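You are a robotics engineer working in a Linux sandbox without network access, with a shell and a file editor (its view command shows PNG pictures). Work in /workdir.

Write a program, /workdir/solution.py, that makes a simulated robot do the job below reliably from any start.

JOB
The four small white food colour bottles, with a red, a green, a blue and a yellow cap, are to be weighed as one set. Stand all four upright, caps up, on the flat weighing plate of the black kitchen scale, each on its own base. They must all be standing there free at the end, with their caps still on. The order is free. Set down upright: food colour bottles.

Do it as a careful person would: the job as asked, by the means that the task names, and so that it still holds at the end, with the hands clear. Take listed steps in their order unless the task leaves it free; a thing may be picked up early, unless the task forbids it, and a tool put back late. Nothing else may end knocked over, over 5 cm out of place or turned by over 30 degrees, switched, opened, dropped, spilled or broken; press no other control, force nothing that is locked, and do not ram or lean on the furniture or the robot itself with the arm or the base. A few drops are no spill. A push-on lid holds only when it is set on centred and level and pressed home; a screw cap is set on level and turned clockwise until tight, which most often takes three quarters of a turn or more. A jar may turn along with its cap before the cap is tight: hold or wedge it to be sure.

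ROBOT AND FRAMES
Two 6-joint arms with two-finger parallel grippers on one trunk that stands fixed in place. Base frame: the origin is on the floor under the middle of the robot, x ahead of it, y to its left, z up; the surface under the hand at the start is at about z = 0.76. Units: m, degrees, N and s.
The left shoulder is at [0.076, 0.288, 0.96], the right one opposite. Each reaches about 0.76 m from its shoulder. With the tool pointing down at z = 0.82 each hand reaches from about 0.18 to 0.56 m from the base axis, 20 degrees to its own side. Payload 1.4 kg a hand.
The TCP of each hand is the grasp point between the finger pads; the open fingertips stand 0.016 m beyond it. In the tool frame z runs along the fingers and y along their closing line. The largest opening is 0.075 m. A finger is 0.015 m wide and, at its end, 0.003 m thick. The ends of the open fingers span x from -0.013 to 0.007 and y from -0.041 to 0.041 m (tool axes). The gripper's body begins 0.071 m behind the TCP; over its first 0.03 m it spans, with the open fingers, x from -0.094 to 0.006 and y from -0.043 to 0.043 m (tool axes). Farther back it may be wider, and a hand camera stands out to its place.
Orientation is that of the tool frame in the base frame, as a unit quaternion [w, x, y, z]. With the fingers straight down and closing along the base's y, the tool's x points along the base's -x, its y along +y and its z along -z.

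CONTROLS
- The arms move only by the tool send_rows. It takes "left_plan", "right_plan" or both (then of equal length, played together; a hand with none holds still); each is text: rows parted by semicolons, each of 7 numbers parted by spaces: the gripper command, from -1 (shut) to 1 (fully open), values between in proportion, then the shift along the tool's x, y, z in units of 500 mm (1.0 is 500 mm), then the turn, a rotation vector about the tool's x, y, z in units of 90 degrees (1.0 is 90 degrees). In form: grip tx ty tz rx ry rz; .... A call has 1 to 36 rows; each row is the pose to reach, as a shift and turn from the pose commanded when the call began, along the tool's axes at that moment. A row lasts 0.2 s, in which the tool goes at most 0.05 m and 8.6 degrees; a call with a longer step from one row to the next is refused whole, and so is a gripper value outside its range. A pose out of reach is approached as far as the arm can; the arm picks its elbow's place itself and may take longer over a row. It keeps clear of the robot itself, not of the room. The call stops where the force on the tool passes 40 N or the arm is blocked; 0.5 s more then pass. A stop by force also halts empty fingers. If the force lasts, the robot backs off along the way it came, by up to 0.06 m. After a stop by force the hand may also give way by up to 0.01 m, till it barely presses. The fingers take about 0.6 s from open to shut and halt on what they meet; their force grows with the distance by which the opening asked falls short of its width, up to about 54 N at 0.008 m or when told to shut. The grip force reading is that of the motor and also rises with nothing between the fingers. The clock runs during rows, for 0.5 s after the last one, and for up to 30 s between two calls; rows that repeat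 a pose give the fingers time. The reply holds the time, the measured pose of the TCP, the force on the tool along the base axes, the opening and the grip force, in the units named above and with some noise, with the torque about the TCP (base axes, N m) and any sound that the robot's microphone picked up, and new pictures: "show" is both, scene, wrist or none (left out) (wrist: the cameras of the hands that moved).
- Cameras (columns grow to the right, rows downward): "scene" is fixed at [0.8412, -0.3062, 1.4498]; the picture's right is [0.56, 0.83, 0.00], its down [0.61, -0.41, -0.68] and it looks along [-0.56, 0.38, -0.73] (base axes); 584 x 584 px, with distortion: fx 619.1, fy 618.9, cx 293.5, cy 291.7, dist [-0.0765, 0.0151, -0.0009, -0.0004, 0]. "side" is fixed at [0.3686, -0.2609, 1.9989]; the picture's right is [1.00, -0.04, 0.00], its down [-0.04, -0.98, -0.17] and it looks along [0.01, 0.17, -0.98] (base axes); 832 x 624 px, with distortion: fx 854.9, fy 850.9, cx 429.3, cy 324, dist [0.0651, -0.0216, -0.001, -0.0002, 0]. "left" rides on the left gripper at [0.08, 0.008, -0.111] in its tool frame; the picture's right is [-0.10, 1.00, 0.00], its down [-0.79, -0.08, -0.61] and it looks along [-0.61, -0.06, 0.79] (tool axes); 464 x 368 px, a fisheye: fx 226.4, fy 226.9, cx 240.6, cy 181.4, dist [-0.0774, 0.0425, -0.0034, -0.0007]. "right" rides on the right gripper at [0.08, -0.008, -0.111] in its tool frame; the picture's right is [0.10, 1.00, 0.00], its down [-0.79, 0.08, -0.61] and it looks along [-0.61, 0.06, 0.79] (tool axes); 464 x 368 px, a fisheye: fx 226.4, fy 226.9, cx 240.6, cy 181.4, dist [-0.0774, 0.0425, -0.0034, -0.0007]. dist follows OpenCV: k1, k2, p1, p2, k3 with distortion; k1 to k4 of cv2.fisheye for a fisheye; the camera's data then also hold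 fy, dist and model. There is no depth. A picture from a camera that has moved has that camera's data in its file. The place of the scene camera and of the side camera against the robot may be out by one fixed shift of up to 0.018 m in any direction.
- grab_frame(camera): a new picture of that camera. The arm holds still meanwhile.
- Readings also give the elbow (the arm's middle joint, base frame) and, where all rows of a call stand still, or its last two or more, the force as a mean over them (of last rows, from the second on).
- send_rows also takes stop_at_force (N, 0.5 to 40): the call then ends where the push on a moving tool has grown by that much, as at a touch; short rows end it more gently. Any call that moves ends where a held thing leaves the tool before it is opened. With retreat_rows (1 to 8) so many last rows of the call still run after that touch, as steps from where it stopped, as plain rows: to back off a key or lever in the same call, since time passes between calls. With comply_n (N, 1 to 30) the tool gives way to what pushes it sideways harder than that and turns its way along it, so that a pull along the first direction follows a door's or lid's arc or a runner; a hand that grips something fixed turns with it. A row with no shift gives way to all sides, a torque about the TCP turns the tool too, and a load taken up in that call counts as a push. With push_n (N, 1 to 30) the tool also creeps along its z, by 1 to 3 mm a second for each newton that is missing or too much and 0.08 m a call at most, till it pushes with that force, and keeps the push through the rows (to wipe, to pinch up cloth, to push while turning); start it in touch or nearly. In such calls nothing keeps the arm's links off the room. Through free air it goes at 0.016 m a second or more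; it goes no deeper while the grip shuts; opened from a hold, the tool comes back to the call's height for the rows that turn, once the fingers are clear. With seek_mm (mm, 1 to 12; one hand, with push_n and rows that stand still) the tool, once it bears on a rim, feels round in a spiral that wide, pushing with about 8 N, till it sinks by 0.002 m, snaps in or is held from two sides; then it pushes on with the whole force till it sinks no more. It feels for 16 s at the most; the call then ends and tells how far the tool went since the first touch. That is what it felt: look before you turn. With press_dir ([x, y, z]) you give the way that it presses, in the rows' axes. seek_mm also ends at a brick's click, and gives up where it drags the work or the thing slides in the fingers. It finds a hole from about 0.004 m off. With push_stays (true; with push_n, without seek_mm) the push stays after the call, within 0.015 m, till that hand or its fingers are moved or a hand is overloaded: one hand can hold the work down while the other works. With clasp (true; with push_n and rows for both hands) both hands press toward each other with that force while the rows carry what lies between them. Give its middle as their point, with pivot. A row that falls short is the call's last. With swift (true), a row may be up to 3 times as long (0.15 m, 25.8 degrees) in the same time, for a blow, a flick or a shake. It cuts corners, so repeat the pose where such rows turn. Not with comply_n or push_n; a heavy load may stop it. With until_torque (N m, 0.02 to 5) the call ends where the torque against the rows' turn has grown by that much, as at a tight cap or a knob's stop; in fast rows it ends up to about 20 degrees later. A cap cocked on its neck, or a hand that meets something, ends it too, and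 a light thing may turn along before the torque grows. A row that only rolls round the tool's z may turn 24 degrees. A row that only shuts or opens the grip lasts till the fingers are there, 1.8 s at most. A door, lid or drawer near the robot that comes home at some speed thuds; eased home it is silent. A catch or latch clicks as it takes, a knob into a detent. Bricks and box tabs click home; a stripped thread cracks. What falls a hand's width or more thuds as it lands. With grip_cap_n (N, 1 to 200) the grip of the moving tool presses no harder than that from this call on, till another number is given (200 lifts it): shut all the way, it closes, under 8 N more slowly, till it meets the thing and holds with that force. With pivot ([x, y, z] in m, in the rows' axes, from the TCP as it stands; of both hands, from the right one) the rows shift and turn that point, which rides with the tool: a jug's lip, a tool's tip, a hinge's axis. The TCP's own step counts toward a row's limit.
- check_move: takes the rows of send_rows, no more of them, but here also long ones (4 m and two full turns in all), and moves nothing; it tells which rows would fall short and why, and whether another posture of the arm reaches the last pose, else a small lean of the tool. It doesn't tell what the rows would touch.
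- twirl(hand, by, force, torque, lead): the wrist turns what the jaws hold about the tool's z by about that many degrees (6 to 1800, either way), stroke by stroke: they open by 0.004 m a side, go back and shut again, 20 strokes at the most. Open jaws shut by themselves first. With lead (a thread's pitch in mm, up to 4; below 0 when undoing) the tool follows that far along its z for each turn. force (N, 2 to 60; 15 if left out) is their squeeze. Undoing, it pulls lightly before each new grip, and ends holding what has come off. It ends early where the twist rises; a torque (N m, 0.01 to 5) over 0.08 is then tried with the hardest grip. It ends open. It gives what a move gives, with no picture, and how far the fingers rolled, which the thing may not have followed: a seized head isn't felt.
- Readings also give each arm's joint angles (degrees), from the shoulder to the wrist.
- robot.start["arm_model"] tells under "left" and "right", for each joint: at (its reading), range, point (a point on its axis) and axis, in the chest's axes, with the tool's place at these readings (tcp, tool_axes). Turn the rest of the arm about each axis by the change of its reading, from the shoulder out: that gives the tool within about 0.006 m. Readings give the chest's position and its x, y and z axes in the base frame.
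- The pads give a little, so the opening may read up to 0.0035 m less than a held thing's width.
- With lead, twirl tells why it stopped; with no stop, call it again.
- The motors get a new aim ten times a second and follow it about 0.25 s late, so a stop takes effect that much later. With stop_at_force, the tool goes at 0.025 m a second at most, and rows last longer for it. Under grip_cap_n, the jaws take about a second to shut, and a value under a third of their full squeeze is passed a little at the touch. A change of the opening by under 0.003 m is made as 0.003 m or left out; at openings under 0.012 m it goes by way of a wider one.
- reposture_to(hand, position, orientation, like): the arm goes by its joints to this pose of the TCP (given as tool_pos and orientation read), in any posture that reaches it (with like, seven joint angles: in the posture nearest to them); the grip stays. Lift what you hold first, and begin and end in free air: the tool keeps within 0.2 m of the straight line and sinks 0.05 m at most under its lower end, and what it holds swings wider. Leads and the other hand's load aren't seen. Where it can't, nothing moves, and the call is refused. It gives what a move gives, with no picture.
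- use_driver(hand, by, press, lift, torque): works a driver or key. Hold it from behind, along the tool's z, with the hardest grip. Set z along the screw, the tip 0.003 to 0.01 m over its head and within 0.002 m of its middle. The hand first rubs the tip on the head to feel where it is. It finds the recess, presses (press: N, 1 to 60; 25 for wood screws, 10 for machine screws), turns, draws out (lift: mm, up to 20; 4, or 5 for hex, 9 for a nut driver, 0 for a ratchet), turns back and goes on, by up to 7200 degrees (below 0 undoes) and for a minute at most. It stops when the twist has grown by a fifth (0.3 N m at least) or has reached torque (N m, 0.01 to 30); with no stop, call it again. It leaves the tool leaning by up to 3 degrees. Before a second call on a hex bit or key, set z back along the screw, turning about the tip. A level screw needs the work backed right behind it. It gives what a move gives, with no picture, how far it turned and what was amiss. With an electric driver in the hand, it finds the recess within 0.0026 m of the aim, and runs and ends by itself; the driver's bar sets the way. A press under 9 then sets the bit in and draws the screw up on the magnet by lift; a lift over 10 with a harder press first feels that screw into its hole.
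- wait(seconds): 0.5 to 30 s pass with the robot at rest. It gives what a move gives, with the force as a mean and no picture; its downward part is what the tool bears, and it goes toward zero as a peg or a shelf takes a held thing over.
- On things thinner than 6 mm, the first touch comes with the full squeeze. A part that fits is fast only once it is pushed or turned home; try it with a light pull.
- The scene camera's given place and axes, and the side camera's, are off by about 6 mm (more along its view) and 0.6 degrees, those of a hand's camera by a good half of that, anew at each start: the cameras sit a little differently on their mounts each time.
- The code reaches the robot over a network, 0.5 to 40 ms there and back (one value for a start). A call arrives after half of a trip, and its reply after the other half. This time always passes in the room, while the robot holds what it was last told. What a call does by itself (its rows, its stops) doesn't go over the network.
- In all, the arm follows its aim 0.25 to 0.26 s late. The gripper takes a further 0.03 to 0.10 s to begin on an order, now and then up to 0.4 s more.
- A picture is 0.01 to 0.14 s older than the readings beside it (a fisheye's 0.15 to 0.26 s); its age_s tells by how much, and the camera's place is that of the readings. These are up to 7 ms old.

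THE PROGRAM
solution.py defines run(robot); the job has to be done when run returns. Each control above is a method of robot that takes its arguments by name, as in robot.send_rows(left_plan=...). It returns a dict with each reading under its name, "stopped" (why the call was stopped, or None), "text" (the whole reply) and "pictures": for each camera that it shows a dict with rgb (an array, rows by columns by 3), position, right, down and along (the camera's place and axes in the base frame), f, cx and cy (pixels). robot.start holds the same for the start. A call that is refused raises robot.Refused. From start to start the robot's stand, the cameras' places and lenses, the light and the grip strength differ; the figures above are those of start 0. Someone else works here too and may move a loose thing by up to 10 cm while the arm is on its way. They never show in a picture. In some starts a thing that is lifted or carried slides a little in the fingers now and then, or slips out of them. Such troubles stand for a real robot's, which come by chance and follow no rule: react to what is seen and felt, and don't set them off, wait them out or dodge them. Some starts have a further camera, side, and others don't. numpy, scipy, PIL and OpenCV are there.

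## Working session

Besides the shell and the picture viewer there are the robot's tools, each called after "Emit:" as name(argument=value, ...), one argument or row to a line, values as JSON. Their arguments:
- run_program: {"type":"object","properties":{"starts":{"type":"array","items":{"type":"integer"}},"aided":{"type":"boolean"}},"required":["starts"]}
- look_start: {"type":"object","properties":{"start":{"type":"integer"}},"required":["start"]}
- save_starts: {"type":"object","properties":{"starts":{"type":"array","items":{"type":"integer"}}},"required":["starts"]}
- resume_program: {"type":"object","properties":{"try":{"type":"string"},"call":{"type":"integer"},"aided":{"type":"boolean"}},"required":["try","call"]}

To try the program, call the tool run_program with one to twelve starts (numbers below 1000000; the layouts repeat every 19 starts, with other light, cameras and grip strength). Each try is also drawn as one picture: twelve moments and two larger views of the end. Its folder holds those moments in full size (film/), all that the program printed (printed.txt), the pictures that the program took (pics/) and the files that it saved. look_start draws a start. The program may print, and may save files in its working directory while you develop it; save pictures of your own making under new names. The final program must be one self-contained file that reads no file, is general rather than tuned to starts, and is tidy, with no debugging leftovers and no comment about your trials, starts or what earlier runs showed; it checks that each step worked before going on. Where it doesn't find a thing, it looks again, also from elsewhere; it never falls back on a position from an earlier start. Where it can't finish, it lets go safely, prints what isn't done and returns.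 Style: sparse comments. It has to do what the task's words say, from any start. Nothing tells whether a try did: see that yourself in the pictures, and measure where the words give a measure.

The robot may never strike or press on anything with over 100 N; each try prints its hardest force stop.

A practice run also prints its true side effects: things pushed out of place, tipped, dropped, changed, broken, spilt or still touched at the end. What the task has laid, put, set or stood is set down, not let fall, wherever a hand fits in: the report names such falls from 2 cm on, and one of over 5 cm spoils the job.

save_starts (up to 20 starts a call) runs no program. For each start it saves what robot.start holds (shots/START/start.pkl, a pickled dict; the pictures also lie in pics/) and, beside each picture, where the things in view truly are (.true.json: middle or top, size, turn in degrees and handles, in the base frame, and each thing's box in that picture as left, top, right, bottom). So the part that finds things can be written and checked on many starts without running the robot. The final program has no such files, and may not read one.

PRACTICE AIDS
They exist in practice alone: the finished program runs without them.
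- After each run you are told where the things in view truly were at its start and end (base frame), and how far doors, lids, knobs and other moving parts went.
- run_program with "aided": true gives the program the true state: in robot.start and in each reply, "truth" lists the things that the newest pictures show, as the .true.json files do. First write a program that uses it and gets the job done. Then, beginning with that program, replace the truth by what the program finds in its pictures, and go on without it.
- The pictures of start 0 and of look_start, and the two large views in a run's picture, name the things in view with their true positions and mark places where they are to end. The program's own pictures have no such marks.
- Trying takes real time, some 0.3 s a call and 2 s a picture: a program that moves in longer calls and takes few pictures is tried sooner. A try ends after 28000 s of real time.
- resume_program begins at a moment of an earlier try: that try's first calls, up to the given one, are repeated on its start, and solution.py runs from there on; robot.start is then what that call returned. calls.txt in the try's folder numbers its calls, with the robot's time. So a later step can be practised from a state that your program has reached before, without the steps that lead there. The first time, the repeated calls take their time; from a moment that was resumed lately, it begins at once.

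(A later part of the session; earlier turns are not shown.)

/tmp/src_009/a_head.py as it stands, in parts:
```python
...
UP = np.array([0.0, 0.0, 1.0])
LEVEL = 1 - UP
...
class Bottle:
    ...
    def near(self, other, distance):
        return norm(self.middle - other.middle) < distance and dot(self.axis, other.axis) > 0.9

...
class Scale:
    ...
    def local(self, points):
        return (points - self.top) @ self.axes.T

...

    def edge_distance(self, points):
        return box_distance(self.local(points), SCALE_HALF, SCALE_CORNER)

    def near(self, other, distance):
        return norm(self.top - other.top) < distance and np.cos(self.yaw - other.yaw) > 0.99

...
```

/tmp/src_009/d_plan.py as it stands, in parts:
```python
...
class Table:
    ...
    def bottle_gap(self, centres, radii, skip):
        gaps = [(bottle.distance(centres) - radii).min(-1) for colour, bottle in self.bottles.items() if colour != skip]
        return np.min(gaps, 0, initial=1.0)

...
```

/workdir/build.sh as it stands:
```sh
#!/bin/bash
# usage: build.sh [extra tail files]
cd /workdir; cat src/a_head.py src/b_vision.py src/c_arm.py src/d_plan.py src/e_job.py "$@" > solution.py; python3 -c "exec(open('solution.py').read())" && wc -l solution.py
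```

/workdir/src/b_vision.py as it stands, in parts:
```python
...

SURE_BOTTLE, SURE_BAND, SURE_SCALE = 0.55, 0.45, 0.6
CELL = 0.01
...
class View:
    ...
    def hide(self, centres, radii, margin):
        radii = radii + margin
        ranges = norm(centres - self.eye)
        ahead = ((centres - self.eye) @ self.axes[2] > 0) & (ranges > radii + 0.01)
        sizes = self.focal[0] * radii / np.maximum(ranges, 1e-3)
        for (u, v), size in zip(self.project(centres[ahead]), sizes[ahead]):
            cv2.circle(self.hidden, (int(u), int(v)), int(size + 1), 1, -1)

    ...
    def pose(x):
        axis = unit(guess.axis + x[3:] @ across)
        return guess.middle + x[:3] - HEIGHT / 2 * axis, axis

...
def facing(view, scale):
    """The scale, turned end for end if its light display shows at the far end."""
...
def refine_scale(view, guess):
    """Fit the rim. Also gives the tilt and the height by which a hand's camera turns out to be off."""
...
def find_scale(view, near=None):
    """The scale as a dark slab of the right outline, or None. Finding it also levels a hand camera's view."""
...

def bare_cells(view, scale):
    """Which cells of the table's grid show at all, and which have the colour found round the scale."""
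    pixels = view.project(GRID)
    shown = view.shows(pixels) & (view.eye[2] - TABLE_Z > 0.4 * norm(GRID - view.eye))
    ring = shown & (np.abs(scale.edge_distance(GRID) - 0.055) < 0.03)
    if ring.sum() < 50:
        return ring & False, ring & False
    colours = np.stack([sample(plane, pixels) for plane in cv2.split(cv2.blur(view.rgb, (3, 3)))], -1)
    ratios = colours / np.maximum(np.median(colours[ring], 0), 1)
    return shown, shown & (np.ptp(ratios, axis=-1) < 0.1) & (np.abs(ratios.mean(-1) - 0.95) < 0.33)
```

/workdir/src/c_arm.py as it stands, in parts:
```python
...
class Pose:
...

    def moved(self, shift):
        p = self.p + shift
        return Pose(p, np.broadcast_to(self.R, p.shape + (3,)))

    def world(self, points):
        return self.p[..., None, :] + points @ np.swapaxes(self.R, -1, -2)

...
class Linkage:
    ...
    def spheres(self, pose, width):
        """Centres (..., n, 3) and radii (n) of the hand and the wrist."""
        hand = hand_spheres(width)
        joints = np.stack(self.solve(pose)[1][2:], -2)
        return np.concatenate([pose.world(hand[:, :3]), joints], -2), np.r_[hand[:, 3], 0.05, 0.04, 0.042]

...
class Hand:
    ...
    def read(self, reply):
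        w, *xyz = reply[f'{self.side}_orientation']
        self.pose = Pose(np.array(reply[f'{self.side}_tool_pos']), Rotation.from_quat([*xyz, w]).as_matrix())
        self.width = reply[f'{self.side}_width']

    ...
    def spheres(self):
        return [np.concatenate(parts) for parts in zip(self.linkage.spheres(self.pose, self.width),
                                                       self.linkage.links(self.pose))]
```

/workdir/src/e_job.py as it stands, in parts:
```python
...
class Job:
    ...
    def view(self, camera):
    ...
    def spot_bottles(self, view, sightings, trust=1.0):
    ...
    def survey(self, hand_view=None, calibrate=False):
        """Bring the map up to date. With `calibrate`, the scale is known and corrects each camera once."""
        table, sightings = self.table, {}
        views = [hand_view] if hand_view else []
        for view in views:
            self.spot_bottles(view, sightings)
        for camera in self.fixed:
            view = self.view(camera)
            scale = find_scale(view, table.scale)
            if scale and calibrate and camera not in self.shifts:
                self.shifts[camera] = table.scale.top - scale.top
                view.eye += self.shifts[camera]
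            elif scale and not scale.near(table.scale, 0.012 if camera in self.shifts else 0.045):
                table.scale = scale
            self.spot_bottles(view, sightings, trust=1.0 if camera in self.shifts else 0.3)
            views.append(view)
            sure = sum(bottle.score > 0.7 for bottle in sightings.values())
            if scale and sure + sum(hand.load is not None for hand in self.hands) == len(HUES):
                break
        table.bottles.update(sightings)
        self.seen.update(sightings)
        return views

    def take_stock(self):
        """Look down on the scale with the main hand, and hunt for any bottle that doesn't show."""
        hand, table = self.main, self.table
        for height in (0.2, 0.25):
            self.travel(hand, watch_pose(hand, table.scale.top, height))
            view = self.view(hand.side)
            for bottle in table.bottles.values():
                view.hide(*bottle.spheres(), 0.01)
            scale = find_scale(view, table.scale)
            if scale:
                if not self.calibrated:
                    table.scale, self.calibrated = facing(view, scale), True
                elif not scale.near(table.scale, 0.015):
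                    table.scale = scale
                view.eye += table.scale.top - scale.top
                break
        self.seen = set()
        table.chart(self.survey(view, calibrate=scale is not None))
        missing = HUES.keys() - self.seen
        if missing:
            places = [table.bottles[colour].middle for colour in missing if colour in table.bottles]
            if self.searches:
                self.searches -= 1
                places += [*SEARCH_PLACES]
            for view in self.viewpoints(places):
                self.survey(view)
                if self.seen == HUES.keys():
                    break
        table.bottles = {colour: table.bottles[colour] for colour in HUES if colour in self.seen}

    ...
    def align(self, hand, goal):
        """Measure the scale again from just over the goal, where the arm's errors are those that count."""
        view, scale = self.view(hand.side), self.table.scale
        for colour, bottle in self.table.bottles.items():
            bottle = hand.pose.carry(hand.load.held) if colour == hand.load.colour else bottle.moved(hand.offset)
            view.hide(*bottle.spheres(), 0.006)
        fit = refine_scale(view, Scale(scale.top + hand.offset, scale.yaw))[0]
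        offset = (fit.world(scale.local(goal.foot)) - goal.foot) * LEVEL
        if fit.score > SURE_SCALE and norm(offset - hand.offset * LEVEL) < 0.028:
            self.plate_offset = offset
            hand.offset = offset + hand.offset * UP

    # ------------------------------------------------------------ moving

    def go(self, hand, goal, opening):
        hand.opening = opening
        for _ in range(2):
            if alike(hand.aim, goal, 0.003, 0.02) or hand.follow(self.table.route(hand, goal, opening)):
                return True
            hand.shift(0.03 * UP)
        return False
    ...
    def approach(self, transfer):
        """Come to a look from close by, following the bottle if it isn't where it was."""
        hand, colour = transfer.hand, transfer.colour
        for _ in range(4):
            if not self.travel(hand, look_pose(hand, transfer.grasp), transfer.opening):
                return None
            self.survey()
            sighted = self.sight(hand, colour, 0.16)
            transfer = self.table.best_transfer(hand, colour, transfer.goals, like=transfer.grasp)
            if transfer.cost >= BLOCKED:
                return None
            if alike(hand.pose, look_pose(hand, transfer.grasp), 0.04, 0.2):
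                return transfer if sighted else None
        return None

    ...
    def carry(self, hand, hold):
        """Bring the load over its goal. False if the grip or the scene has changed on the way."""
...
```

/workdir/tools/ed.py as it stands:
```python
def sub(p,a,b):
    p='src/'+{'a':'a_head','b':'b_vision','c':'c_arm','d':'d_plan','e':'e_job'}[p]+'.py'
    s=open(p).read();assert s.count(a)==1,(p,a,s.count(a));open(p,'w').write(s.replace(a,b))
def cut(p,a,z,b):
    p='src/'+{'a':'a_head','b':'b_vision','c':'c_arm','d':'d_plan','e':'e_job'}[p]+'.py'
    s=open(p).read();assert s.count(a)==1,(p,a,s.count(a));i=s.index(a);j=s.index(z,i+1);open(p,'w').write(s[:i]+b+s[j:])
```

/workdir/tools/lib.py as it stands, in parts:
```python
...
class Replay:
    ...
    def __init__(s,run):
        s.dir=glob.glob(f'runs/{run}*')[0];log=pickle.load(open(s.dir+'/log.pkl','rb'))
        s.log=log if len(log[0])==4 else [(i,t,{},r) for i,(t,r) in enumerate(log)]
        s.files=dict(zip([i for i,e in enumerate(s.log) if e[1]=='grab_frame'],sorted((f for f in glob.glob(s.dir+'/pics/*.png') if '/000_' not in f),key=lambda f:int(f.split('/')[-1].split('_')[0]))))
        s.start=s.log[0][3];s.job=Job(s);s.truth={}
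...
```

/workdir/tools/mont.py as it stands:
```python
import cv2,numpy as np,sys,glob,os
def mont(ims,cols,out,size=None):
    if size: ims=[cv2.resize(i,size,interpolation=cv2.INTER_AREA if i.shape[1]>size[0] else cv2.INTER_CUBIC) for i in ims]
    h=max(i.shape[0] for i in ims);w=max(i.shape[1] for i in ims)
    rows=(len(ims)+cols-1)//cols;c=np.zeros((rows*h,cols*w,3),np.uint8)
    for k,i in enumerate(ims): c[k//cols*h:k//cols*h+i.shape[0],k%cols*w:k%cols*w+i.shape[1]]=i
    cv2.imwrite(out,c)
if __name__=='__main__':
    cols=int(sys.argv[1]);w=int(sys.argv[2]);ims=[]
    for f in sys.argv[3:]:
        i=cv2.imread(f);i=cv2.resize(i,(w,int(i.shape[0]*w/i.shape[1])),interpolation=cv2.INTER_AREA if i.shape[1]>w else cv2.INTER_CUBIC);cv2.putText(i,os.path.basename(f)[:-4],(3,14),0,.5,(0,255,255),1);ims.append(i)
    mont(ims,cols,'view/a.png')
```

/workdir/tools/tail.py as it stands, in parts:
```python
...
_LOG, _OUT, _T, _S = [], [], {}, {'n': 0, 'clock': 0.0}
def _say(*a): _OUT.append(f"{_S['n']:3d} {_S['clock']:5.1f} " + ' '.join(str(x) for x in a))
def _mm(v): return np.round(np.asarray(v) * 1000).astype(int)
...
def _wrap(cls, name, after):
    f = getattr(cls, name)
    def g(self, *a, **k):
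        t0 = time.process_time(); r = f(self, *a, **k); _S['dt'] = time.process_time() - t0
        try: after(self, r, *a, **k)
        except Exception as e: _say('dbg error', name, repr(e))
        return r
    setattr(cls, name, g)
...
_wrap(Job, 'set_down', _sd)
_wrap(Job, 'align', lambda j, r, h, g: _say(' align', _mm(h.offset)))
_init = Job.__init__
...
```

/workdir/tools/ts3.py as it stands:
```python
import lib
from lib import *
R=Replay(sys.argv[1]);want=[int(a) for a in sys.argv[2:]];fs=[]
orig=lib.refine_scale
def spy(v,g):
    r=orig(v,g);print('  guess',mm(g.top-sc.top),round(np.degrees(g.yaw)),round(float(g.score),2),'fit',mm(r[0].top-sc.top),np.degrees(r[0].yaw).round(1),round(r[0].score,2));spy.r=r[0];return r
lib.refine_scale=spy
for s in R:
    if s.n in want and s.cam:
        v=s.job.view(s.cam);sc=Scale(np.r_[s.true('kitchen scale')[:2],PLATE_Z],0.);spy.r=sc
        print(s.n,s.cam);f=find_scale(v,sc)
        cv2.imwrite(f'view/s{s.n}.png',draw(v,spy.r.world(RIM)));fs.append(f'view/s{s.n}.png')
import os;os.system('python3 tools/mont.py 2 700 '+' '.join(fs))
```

```bash
cd /workdir && grep -E "stock|align|down|hold" runs/010_start2/debug.txt | cut -c1-170; grep -vE "firm True|route" runs/010_start10/debug.txt | cut -c1-170 | sed -n 61,70p;  grep -vE "route" runs/010_start16/debug.txt | cut -c1-170 | sed -n 3,20p
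```

```text
 13  22.3 stock scale [ 7 -5] 1 s0.94 {'scene': [15, 1]} r[  3 -16]Ls0.76 g[ 9 -7]s1.00 b[ 9 -7]s0.99 y[ 8 -7]s0.88
 25  39.7  hold 0.05 [ 460 -199  819]
 31  44.5  hold 0.03 [ 476 -201  819]
 36  47.5  align [-16   7  -6]
 49  63.4  down {'b': [38, -33, 0]}
 52  65.7 stock scale [ 7 -6] 1 s0.94 {'scene': [15, 1]} r[  4 -18]Ls0.76 g[ 9 -7]s1.00 b[ 8 -6]s1.00m16 y[ 8 -7]s0.88
 64  83.8  hold 0.05 [454 -86 819]
 70  87.4  hold 0.03 [ 422 -131  819]
 75  90.8  align [ 3  2 -8]
 86 104.9  down {'b': [38, -33, 0], 'y': [3, 34, 0]}
 89 107.2 stock scale [ 5 -6] 180 s0.71 {'scene': [15, 1]} r[  3 -16]Ls0.76 g[ 9 -7]s1.00 b[ 8 -6]s1.00m-23 y[ 8 -6]s1.00m12
101 123.4  hold 0.59 [ 422 -201  819]
106 125.4  align [-3  0 -5]
118 139.8  down {'b': [-1, -38, 0], 'y': [3, 34, 0]}
121 141.8 stock scale [ 5 -6] 180 s0.71 {'scene': [15, 1]} r[  2 -19]Ls0.76 g[ 9 -7]s1.00 b[ 7 -6]s1.00m17 y[ 8 -6]s1.00m12
134 159.1  hold 0.11 [ 352 -201  819]
143 165.2  align [ 3  6 -4]
155 180.2  down {'g': [-58, -29, 0], 'b': [-1, -38, 0], 'y': [3, 34, 0]}
158 182.2 stock scale [ 5 -6] 180 s0.71 {'scene': [15, 1]} r[  2 -16]Ls0.76 g[ 8 -4]s1.00m29 b[ 7 -6]s1.00m17 y[ 8 -6]s1.00m12
186 330.8   !! MOVED ['red', 'food'] [286 189 807   3] -> [286 187 801   0]
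188 334.1  down {'r': [-82, 397, 0]}
192 341.8 stock scale [6 1] 2 s0.94 {'scene': [-6, 5]} r[  5 -10]s1.00 g[ 3 -7]s0.96 b[ 0 -7]s0.87 y[ 0 -5]s0.88
192 341.8 plan blue right 0.01 t27 h33 w0.075 slots [530 -17 801] 0.0s
196 346.1  sight True blue offset [ 7 17  5] err [ 8 10  5] [530 -17 801] s0.81
196 346.1 plan blue right 0.01 t27 h33 w0.075 slots [530 -17 801] 1.3s
198 349.2  sight True blue offset [ 5 14  5] err [5 8 5] [530 -17 801] s0.94
201 354.0  pick True t28 h31 err[ 4 10  4] true z/tilt [802   0] w0.0308 loose=False fit[ 1 -2  2]
204 356.9  hold 0.08 [ 410 -243  819]
210 361.8  align [-3 -2  5]
 13  21.9 stock scale [ 2 -1] 1 s0.93 {'scene': [19, 1], 'side': [2, 2]} r[-6  6]s1.00 g[ 4 -1]Ls0.89 b[2 5]s0.94 y[4 2]s0.84
 13  21.9 plan green left 4.73 t-45 h34 w0.075 spots [407 117 776]L122 1.3s
 18  29.8  sight True green offset [-3 -5 -2] err [ 1 -5 -2] [407 117 776]L122 s0.99
 18  29.8 plan green left 1.43 t-45 h34 w0.075 spots [407 117 776]L122 2.1s
 20  33.7  sight True green offset [-3 -6 -3] err [ 1 -6 -3] [407 117 776]L123 s0.76
 24  39.4  pick True t-45 h34 err[ 3 -5 -3] true z/tilt [776  91] w0.0304 loose=False fitNone
 27  42.2  firm True t-45 h34 err[ 4 -4 -2] true z/tilt [816  90] w0.0304 loose=False fitNone
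 27  42.2  hold 2.24 [300 180 801]
 29  44.9  firm True t-45 h34 err[ 4 -2 -3] true z/tilt [832  66] w0.0304 loose=False fitNone
 31  47.5  firm True t-45 h34 err[ 1 -1 -4] true z/tilt [841  34] w0.0304 loose=False fitNone
 33  49.9  firm True t-45 h34 err[-1 -1 -4] true z/tilt [847   3] w0.0304 loose=False fitNone
 42  58.5  touch True off [-5  0 -1] dz [-31.1  -3.7  -4.3  -3.3  -2.8  -0.4   0.1] t-45 h34 err[-3 -2 -5] true z/tilt [802   2] w0.0304 loose=False fitNone
 45  62.9  down {'g': [-124, 335, 0]}
 49  69.2 stock scale [ 2 -1] 1 s0.93 {'scene': [19, 1], 'side': [2, 2]} r[-6  6]s1.00 g[-9 10]s1.00 b[2 5]s0.94 y[4 2]s0.84
 49  69.2 plan yellow right 0.02 t27 h33 w0.075 slots [584 -68 801] 0.0s
 53  72.8  sight True yellow offset [-9 -3  0] err [-6 -1  0] [584 -68 801] s0.81
 53  72.8 plan yellow right 0.01 t27 h33 w0.075 slots [584 -68 801] 1.3s
 55  76.0  sight True yellow offset [-8 -2  0] err [-4  0  0] [584 -68 801] s1.00
```

```bash
cd /workdir && python3 - <<'E'
import pickle
log=pickle.load(open('runs/010_start2/log.pkl','rb'))
print([(e[0],e[2]['camera']) for e in log if e[1]=='grab_frame' and e[2]['camera']!='right'][:16])
E
python3 tools/ts3.py 010_start2 30 31 69 70 74
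```

```text
[(10, 'scene'), (13, 'scene'), (15, 'scene'), (16, 'side'), (30, 'scene'), (31, 'side'), (34, 'scene'), (35, 'side'), (52, 'scene'), (54, 'scene'), (55, 'side'), (69, 'scene'), (70, 'side'), (73, 'scene'), (74, 'side'), (89, 'scene')]
30 right
  guess [-20 -20   0] 0 0.78 fit [ 1 -6  0] 0.0 0.76
31 scene
  guess [15  0  0] 5 0.99 fit [3 8 0] 5.4 0.66
```

View /workdir/view/a.png

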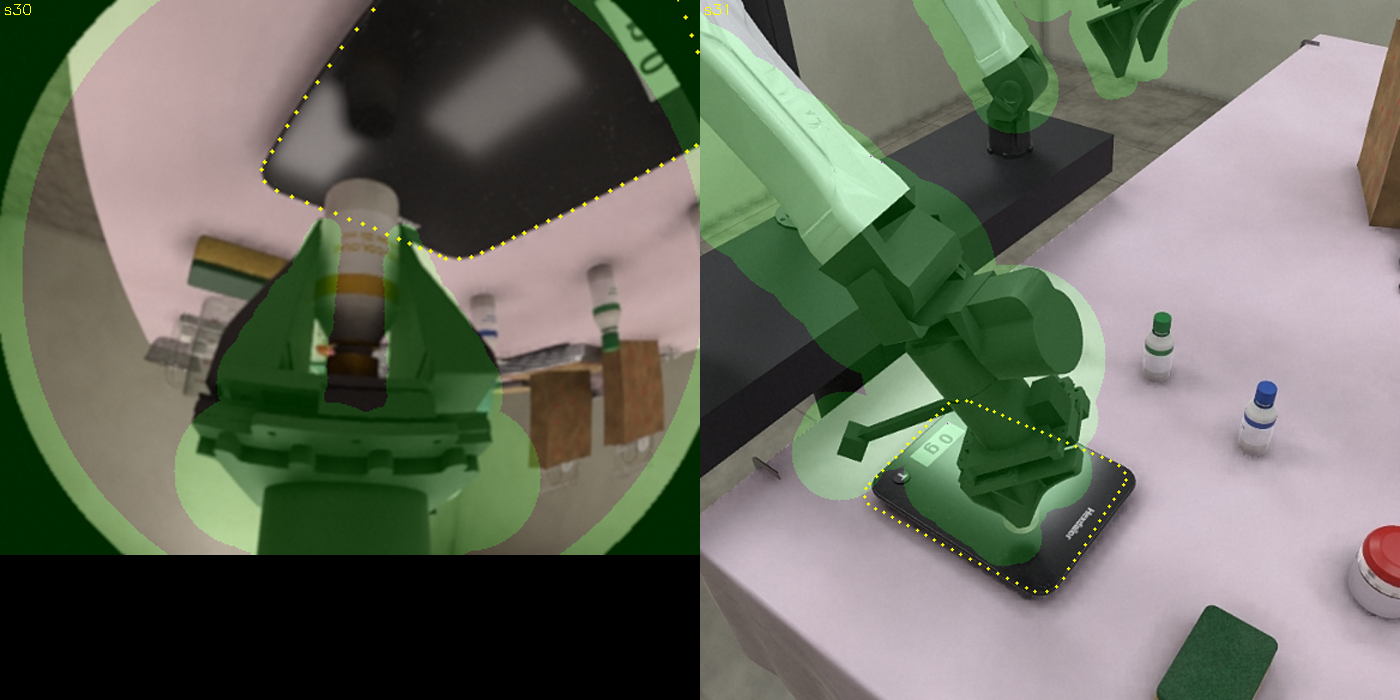

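```bash
cd /workdir && sed -i "s|s.dir=glob.glob(f'runs/{run}\*')\[0\]|s.dir=sorted(glob.glob(f'runs/{run}*'))[0]|" tools/lib.py && python3 tools/ts3.py 010_start2 30 31 69 70; python3 tools/mont.py 4 450 view/s30.png view/s31.png view/s69.png view/s70.png
```

```text
30 scene
  guess [  5 -10   0] 0 0.97 fit [ 8 -6  0] -0.3 0.62
31 side
  guess [-5  0  0] 0 0.98 fit [-8 -1  0] 0.2 0.82
69 scene
  guess [ -5 -10   0] 0 1.12 fit [-10  -6   0] -0.0 0.66
70 side
  guess [-5 -5  0] 0 0.9 fit [-8 -3  0] 0.1 0.82
```

View /workdir/view/a.png

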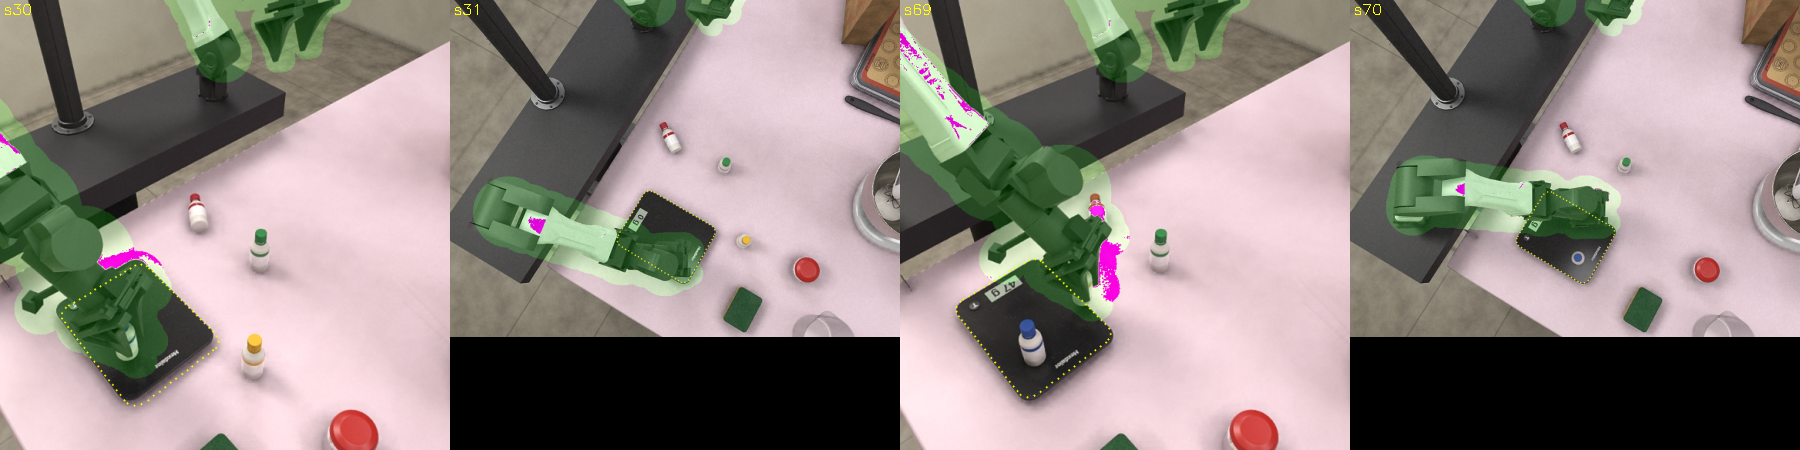

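```bash
cd /workdir && python3 - <<'E'
exec(open('tools/ed.py').read())
sub('b','SURE_BOTTLE, SURE_BAND, SURE_SCALE = 0.55, 0.45, 0.6','SURE_BOTTLE, SURE_BAND, SURE_SCALE, SURE_MOVE = 0.55, 0.45, 0.6, 0.75')
sub('b','''def bare_cells(''','''def track_scale(view, known, within):
    """The scale as fitted near its known place, or elsewhere if the view leaves no doubt; else None."""
    fit = refine_scale(view, known)[0]
    if fit.score > SURE_SCALE and fit.near(known, within):
        return fit
    fit = find_scale(view, known)
    return fit if fit and (fit.score > SURE_MOVE or fit.near(known, within)) else None


def bare_cells(''')
sub('a','''    def edge_distance(self, points):''','''    def moved(self, shift):
        return Scale(self.top + shift, self.yaw, self.score)

    def edge_distance(self, points):''')
cut('e','            scale = find_scale(view, table.scale)\n            if scale and calibrate','            self.spot_bottles(view, sightings, trust','''            within = 0.014 if camera in self.shifts else 0.045
            scale = track_scale(view, table.scale, within)
            if scale and calibrate and camera not in self.shifts:
                self.shifts[camera] = table.scale.top - scale.top
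                view.eye += self.shifts[camera]
            elif scale and not scale.near(table.scale, within):
                table.scale = scale
''')
sub('e','''            if scale:
                if not self.calibrated:
                    table.scale, self.calibrated = facing(view, scale), True
                elif not scale.near(table.scale, 0.015):
                    table.scale = scale
''','''            if scale:
                if not self.calibrated:
                    table.scale, self.calibrated = facing(view, scale), True
                elif scale.score > SURE_MOVE and not scale.near(table.scale, 0.015):
                    table.scale = scale
''')
cut('e','        fit = refine_scale(view, Scale(scale.top + hand.offset','    # ------------------------------------------------------------ moving','''        expected = scale.moved(hand.offset * LEVEL)
        fit = track_scale(view, expected, 0.028)
        if fit and fit.near(expected, 0.028):
            self.plate_offset = (fit.world(scale.local(goal.foot)) - goal.foot) * LEVEL
            hand.offset = self.plate_offset + hand.offset * UP
        elif fit:
            self.table.scale = fit.moved(-hand.offset * LEVEL)

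''')
sub('e','''            self.survey()
            if table.scale is not scale or table.bottle_gap(*hold.goal.spheres(), load.colour) < 0.005:
                return False
            if on_plate:
                self.align(hand, hold.goal)
''','''            self.survey()
            if on_plate and table.scale is scale:
                self.align(hand, hold.goal)
            if table.scale is not scale or table.bottle_gap(*hold.goal.spheres(), load.colour) < 0.005:
                return False
''')
sub('e','''        view, scale = self.view(hand.side), self.table.scale
''','''        view, scale = self.view(hand.side), self.table.scale
        view.eye, view.tcp = view.eye - hand.offset * UP, view.tcp - hand.offset * UP
''')
sub('e','''            bottle = hand.pose.carry(hand.load.held) if colour == hand.load.colour else bottle.moved(hand.offset)
            view.hide(*bottle.spheres(), 0.006)
''','''            if colour == hand.load.colour:
                bottle = hand.pose.carry(hand.load.held).moved(-hand.offset)
            view.hide(*bottle.moved(hand.offset * LEVEL).spheres(), 0.006)
''')
s=open('tools/tail.py').read()
s=s.replace("_wrap(Job, 'align', lambda j, r, h, g: _say(' align', _mm(h.offset)))","""_ts = track_scale
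def track_scale(view, known, within):
    r = _ts(view, known, within); _S['ts'] = r and f'{_mm(r.top - known.top)[:2]} s{r.score:.2f}'
    if r and not r.near(known, within): _say('  !! SCALE', 'hand' if view.tcp is not None else 'fixed', _S['ts'], round(np.degrees(r.yaw)))
    if r is None and view.tcp is not None: _say('  !! NOALIGN')
    return r
_wrap(Job, 'align', lambda j, r, h, g: _say(' align', _mm(h.offset), _S['ts']))""")
open('tools/tail.py','w').write(s)
E
./build.sh tools/tail.py
```

```text
1442 solution.py
```

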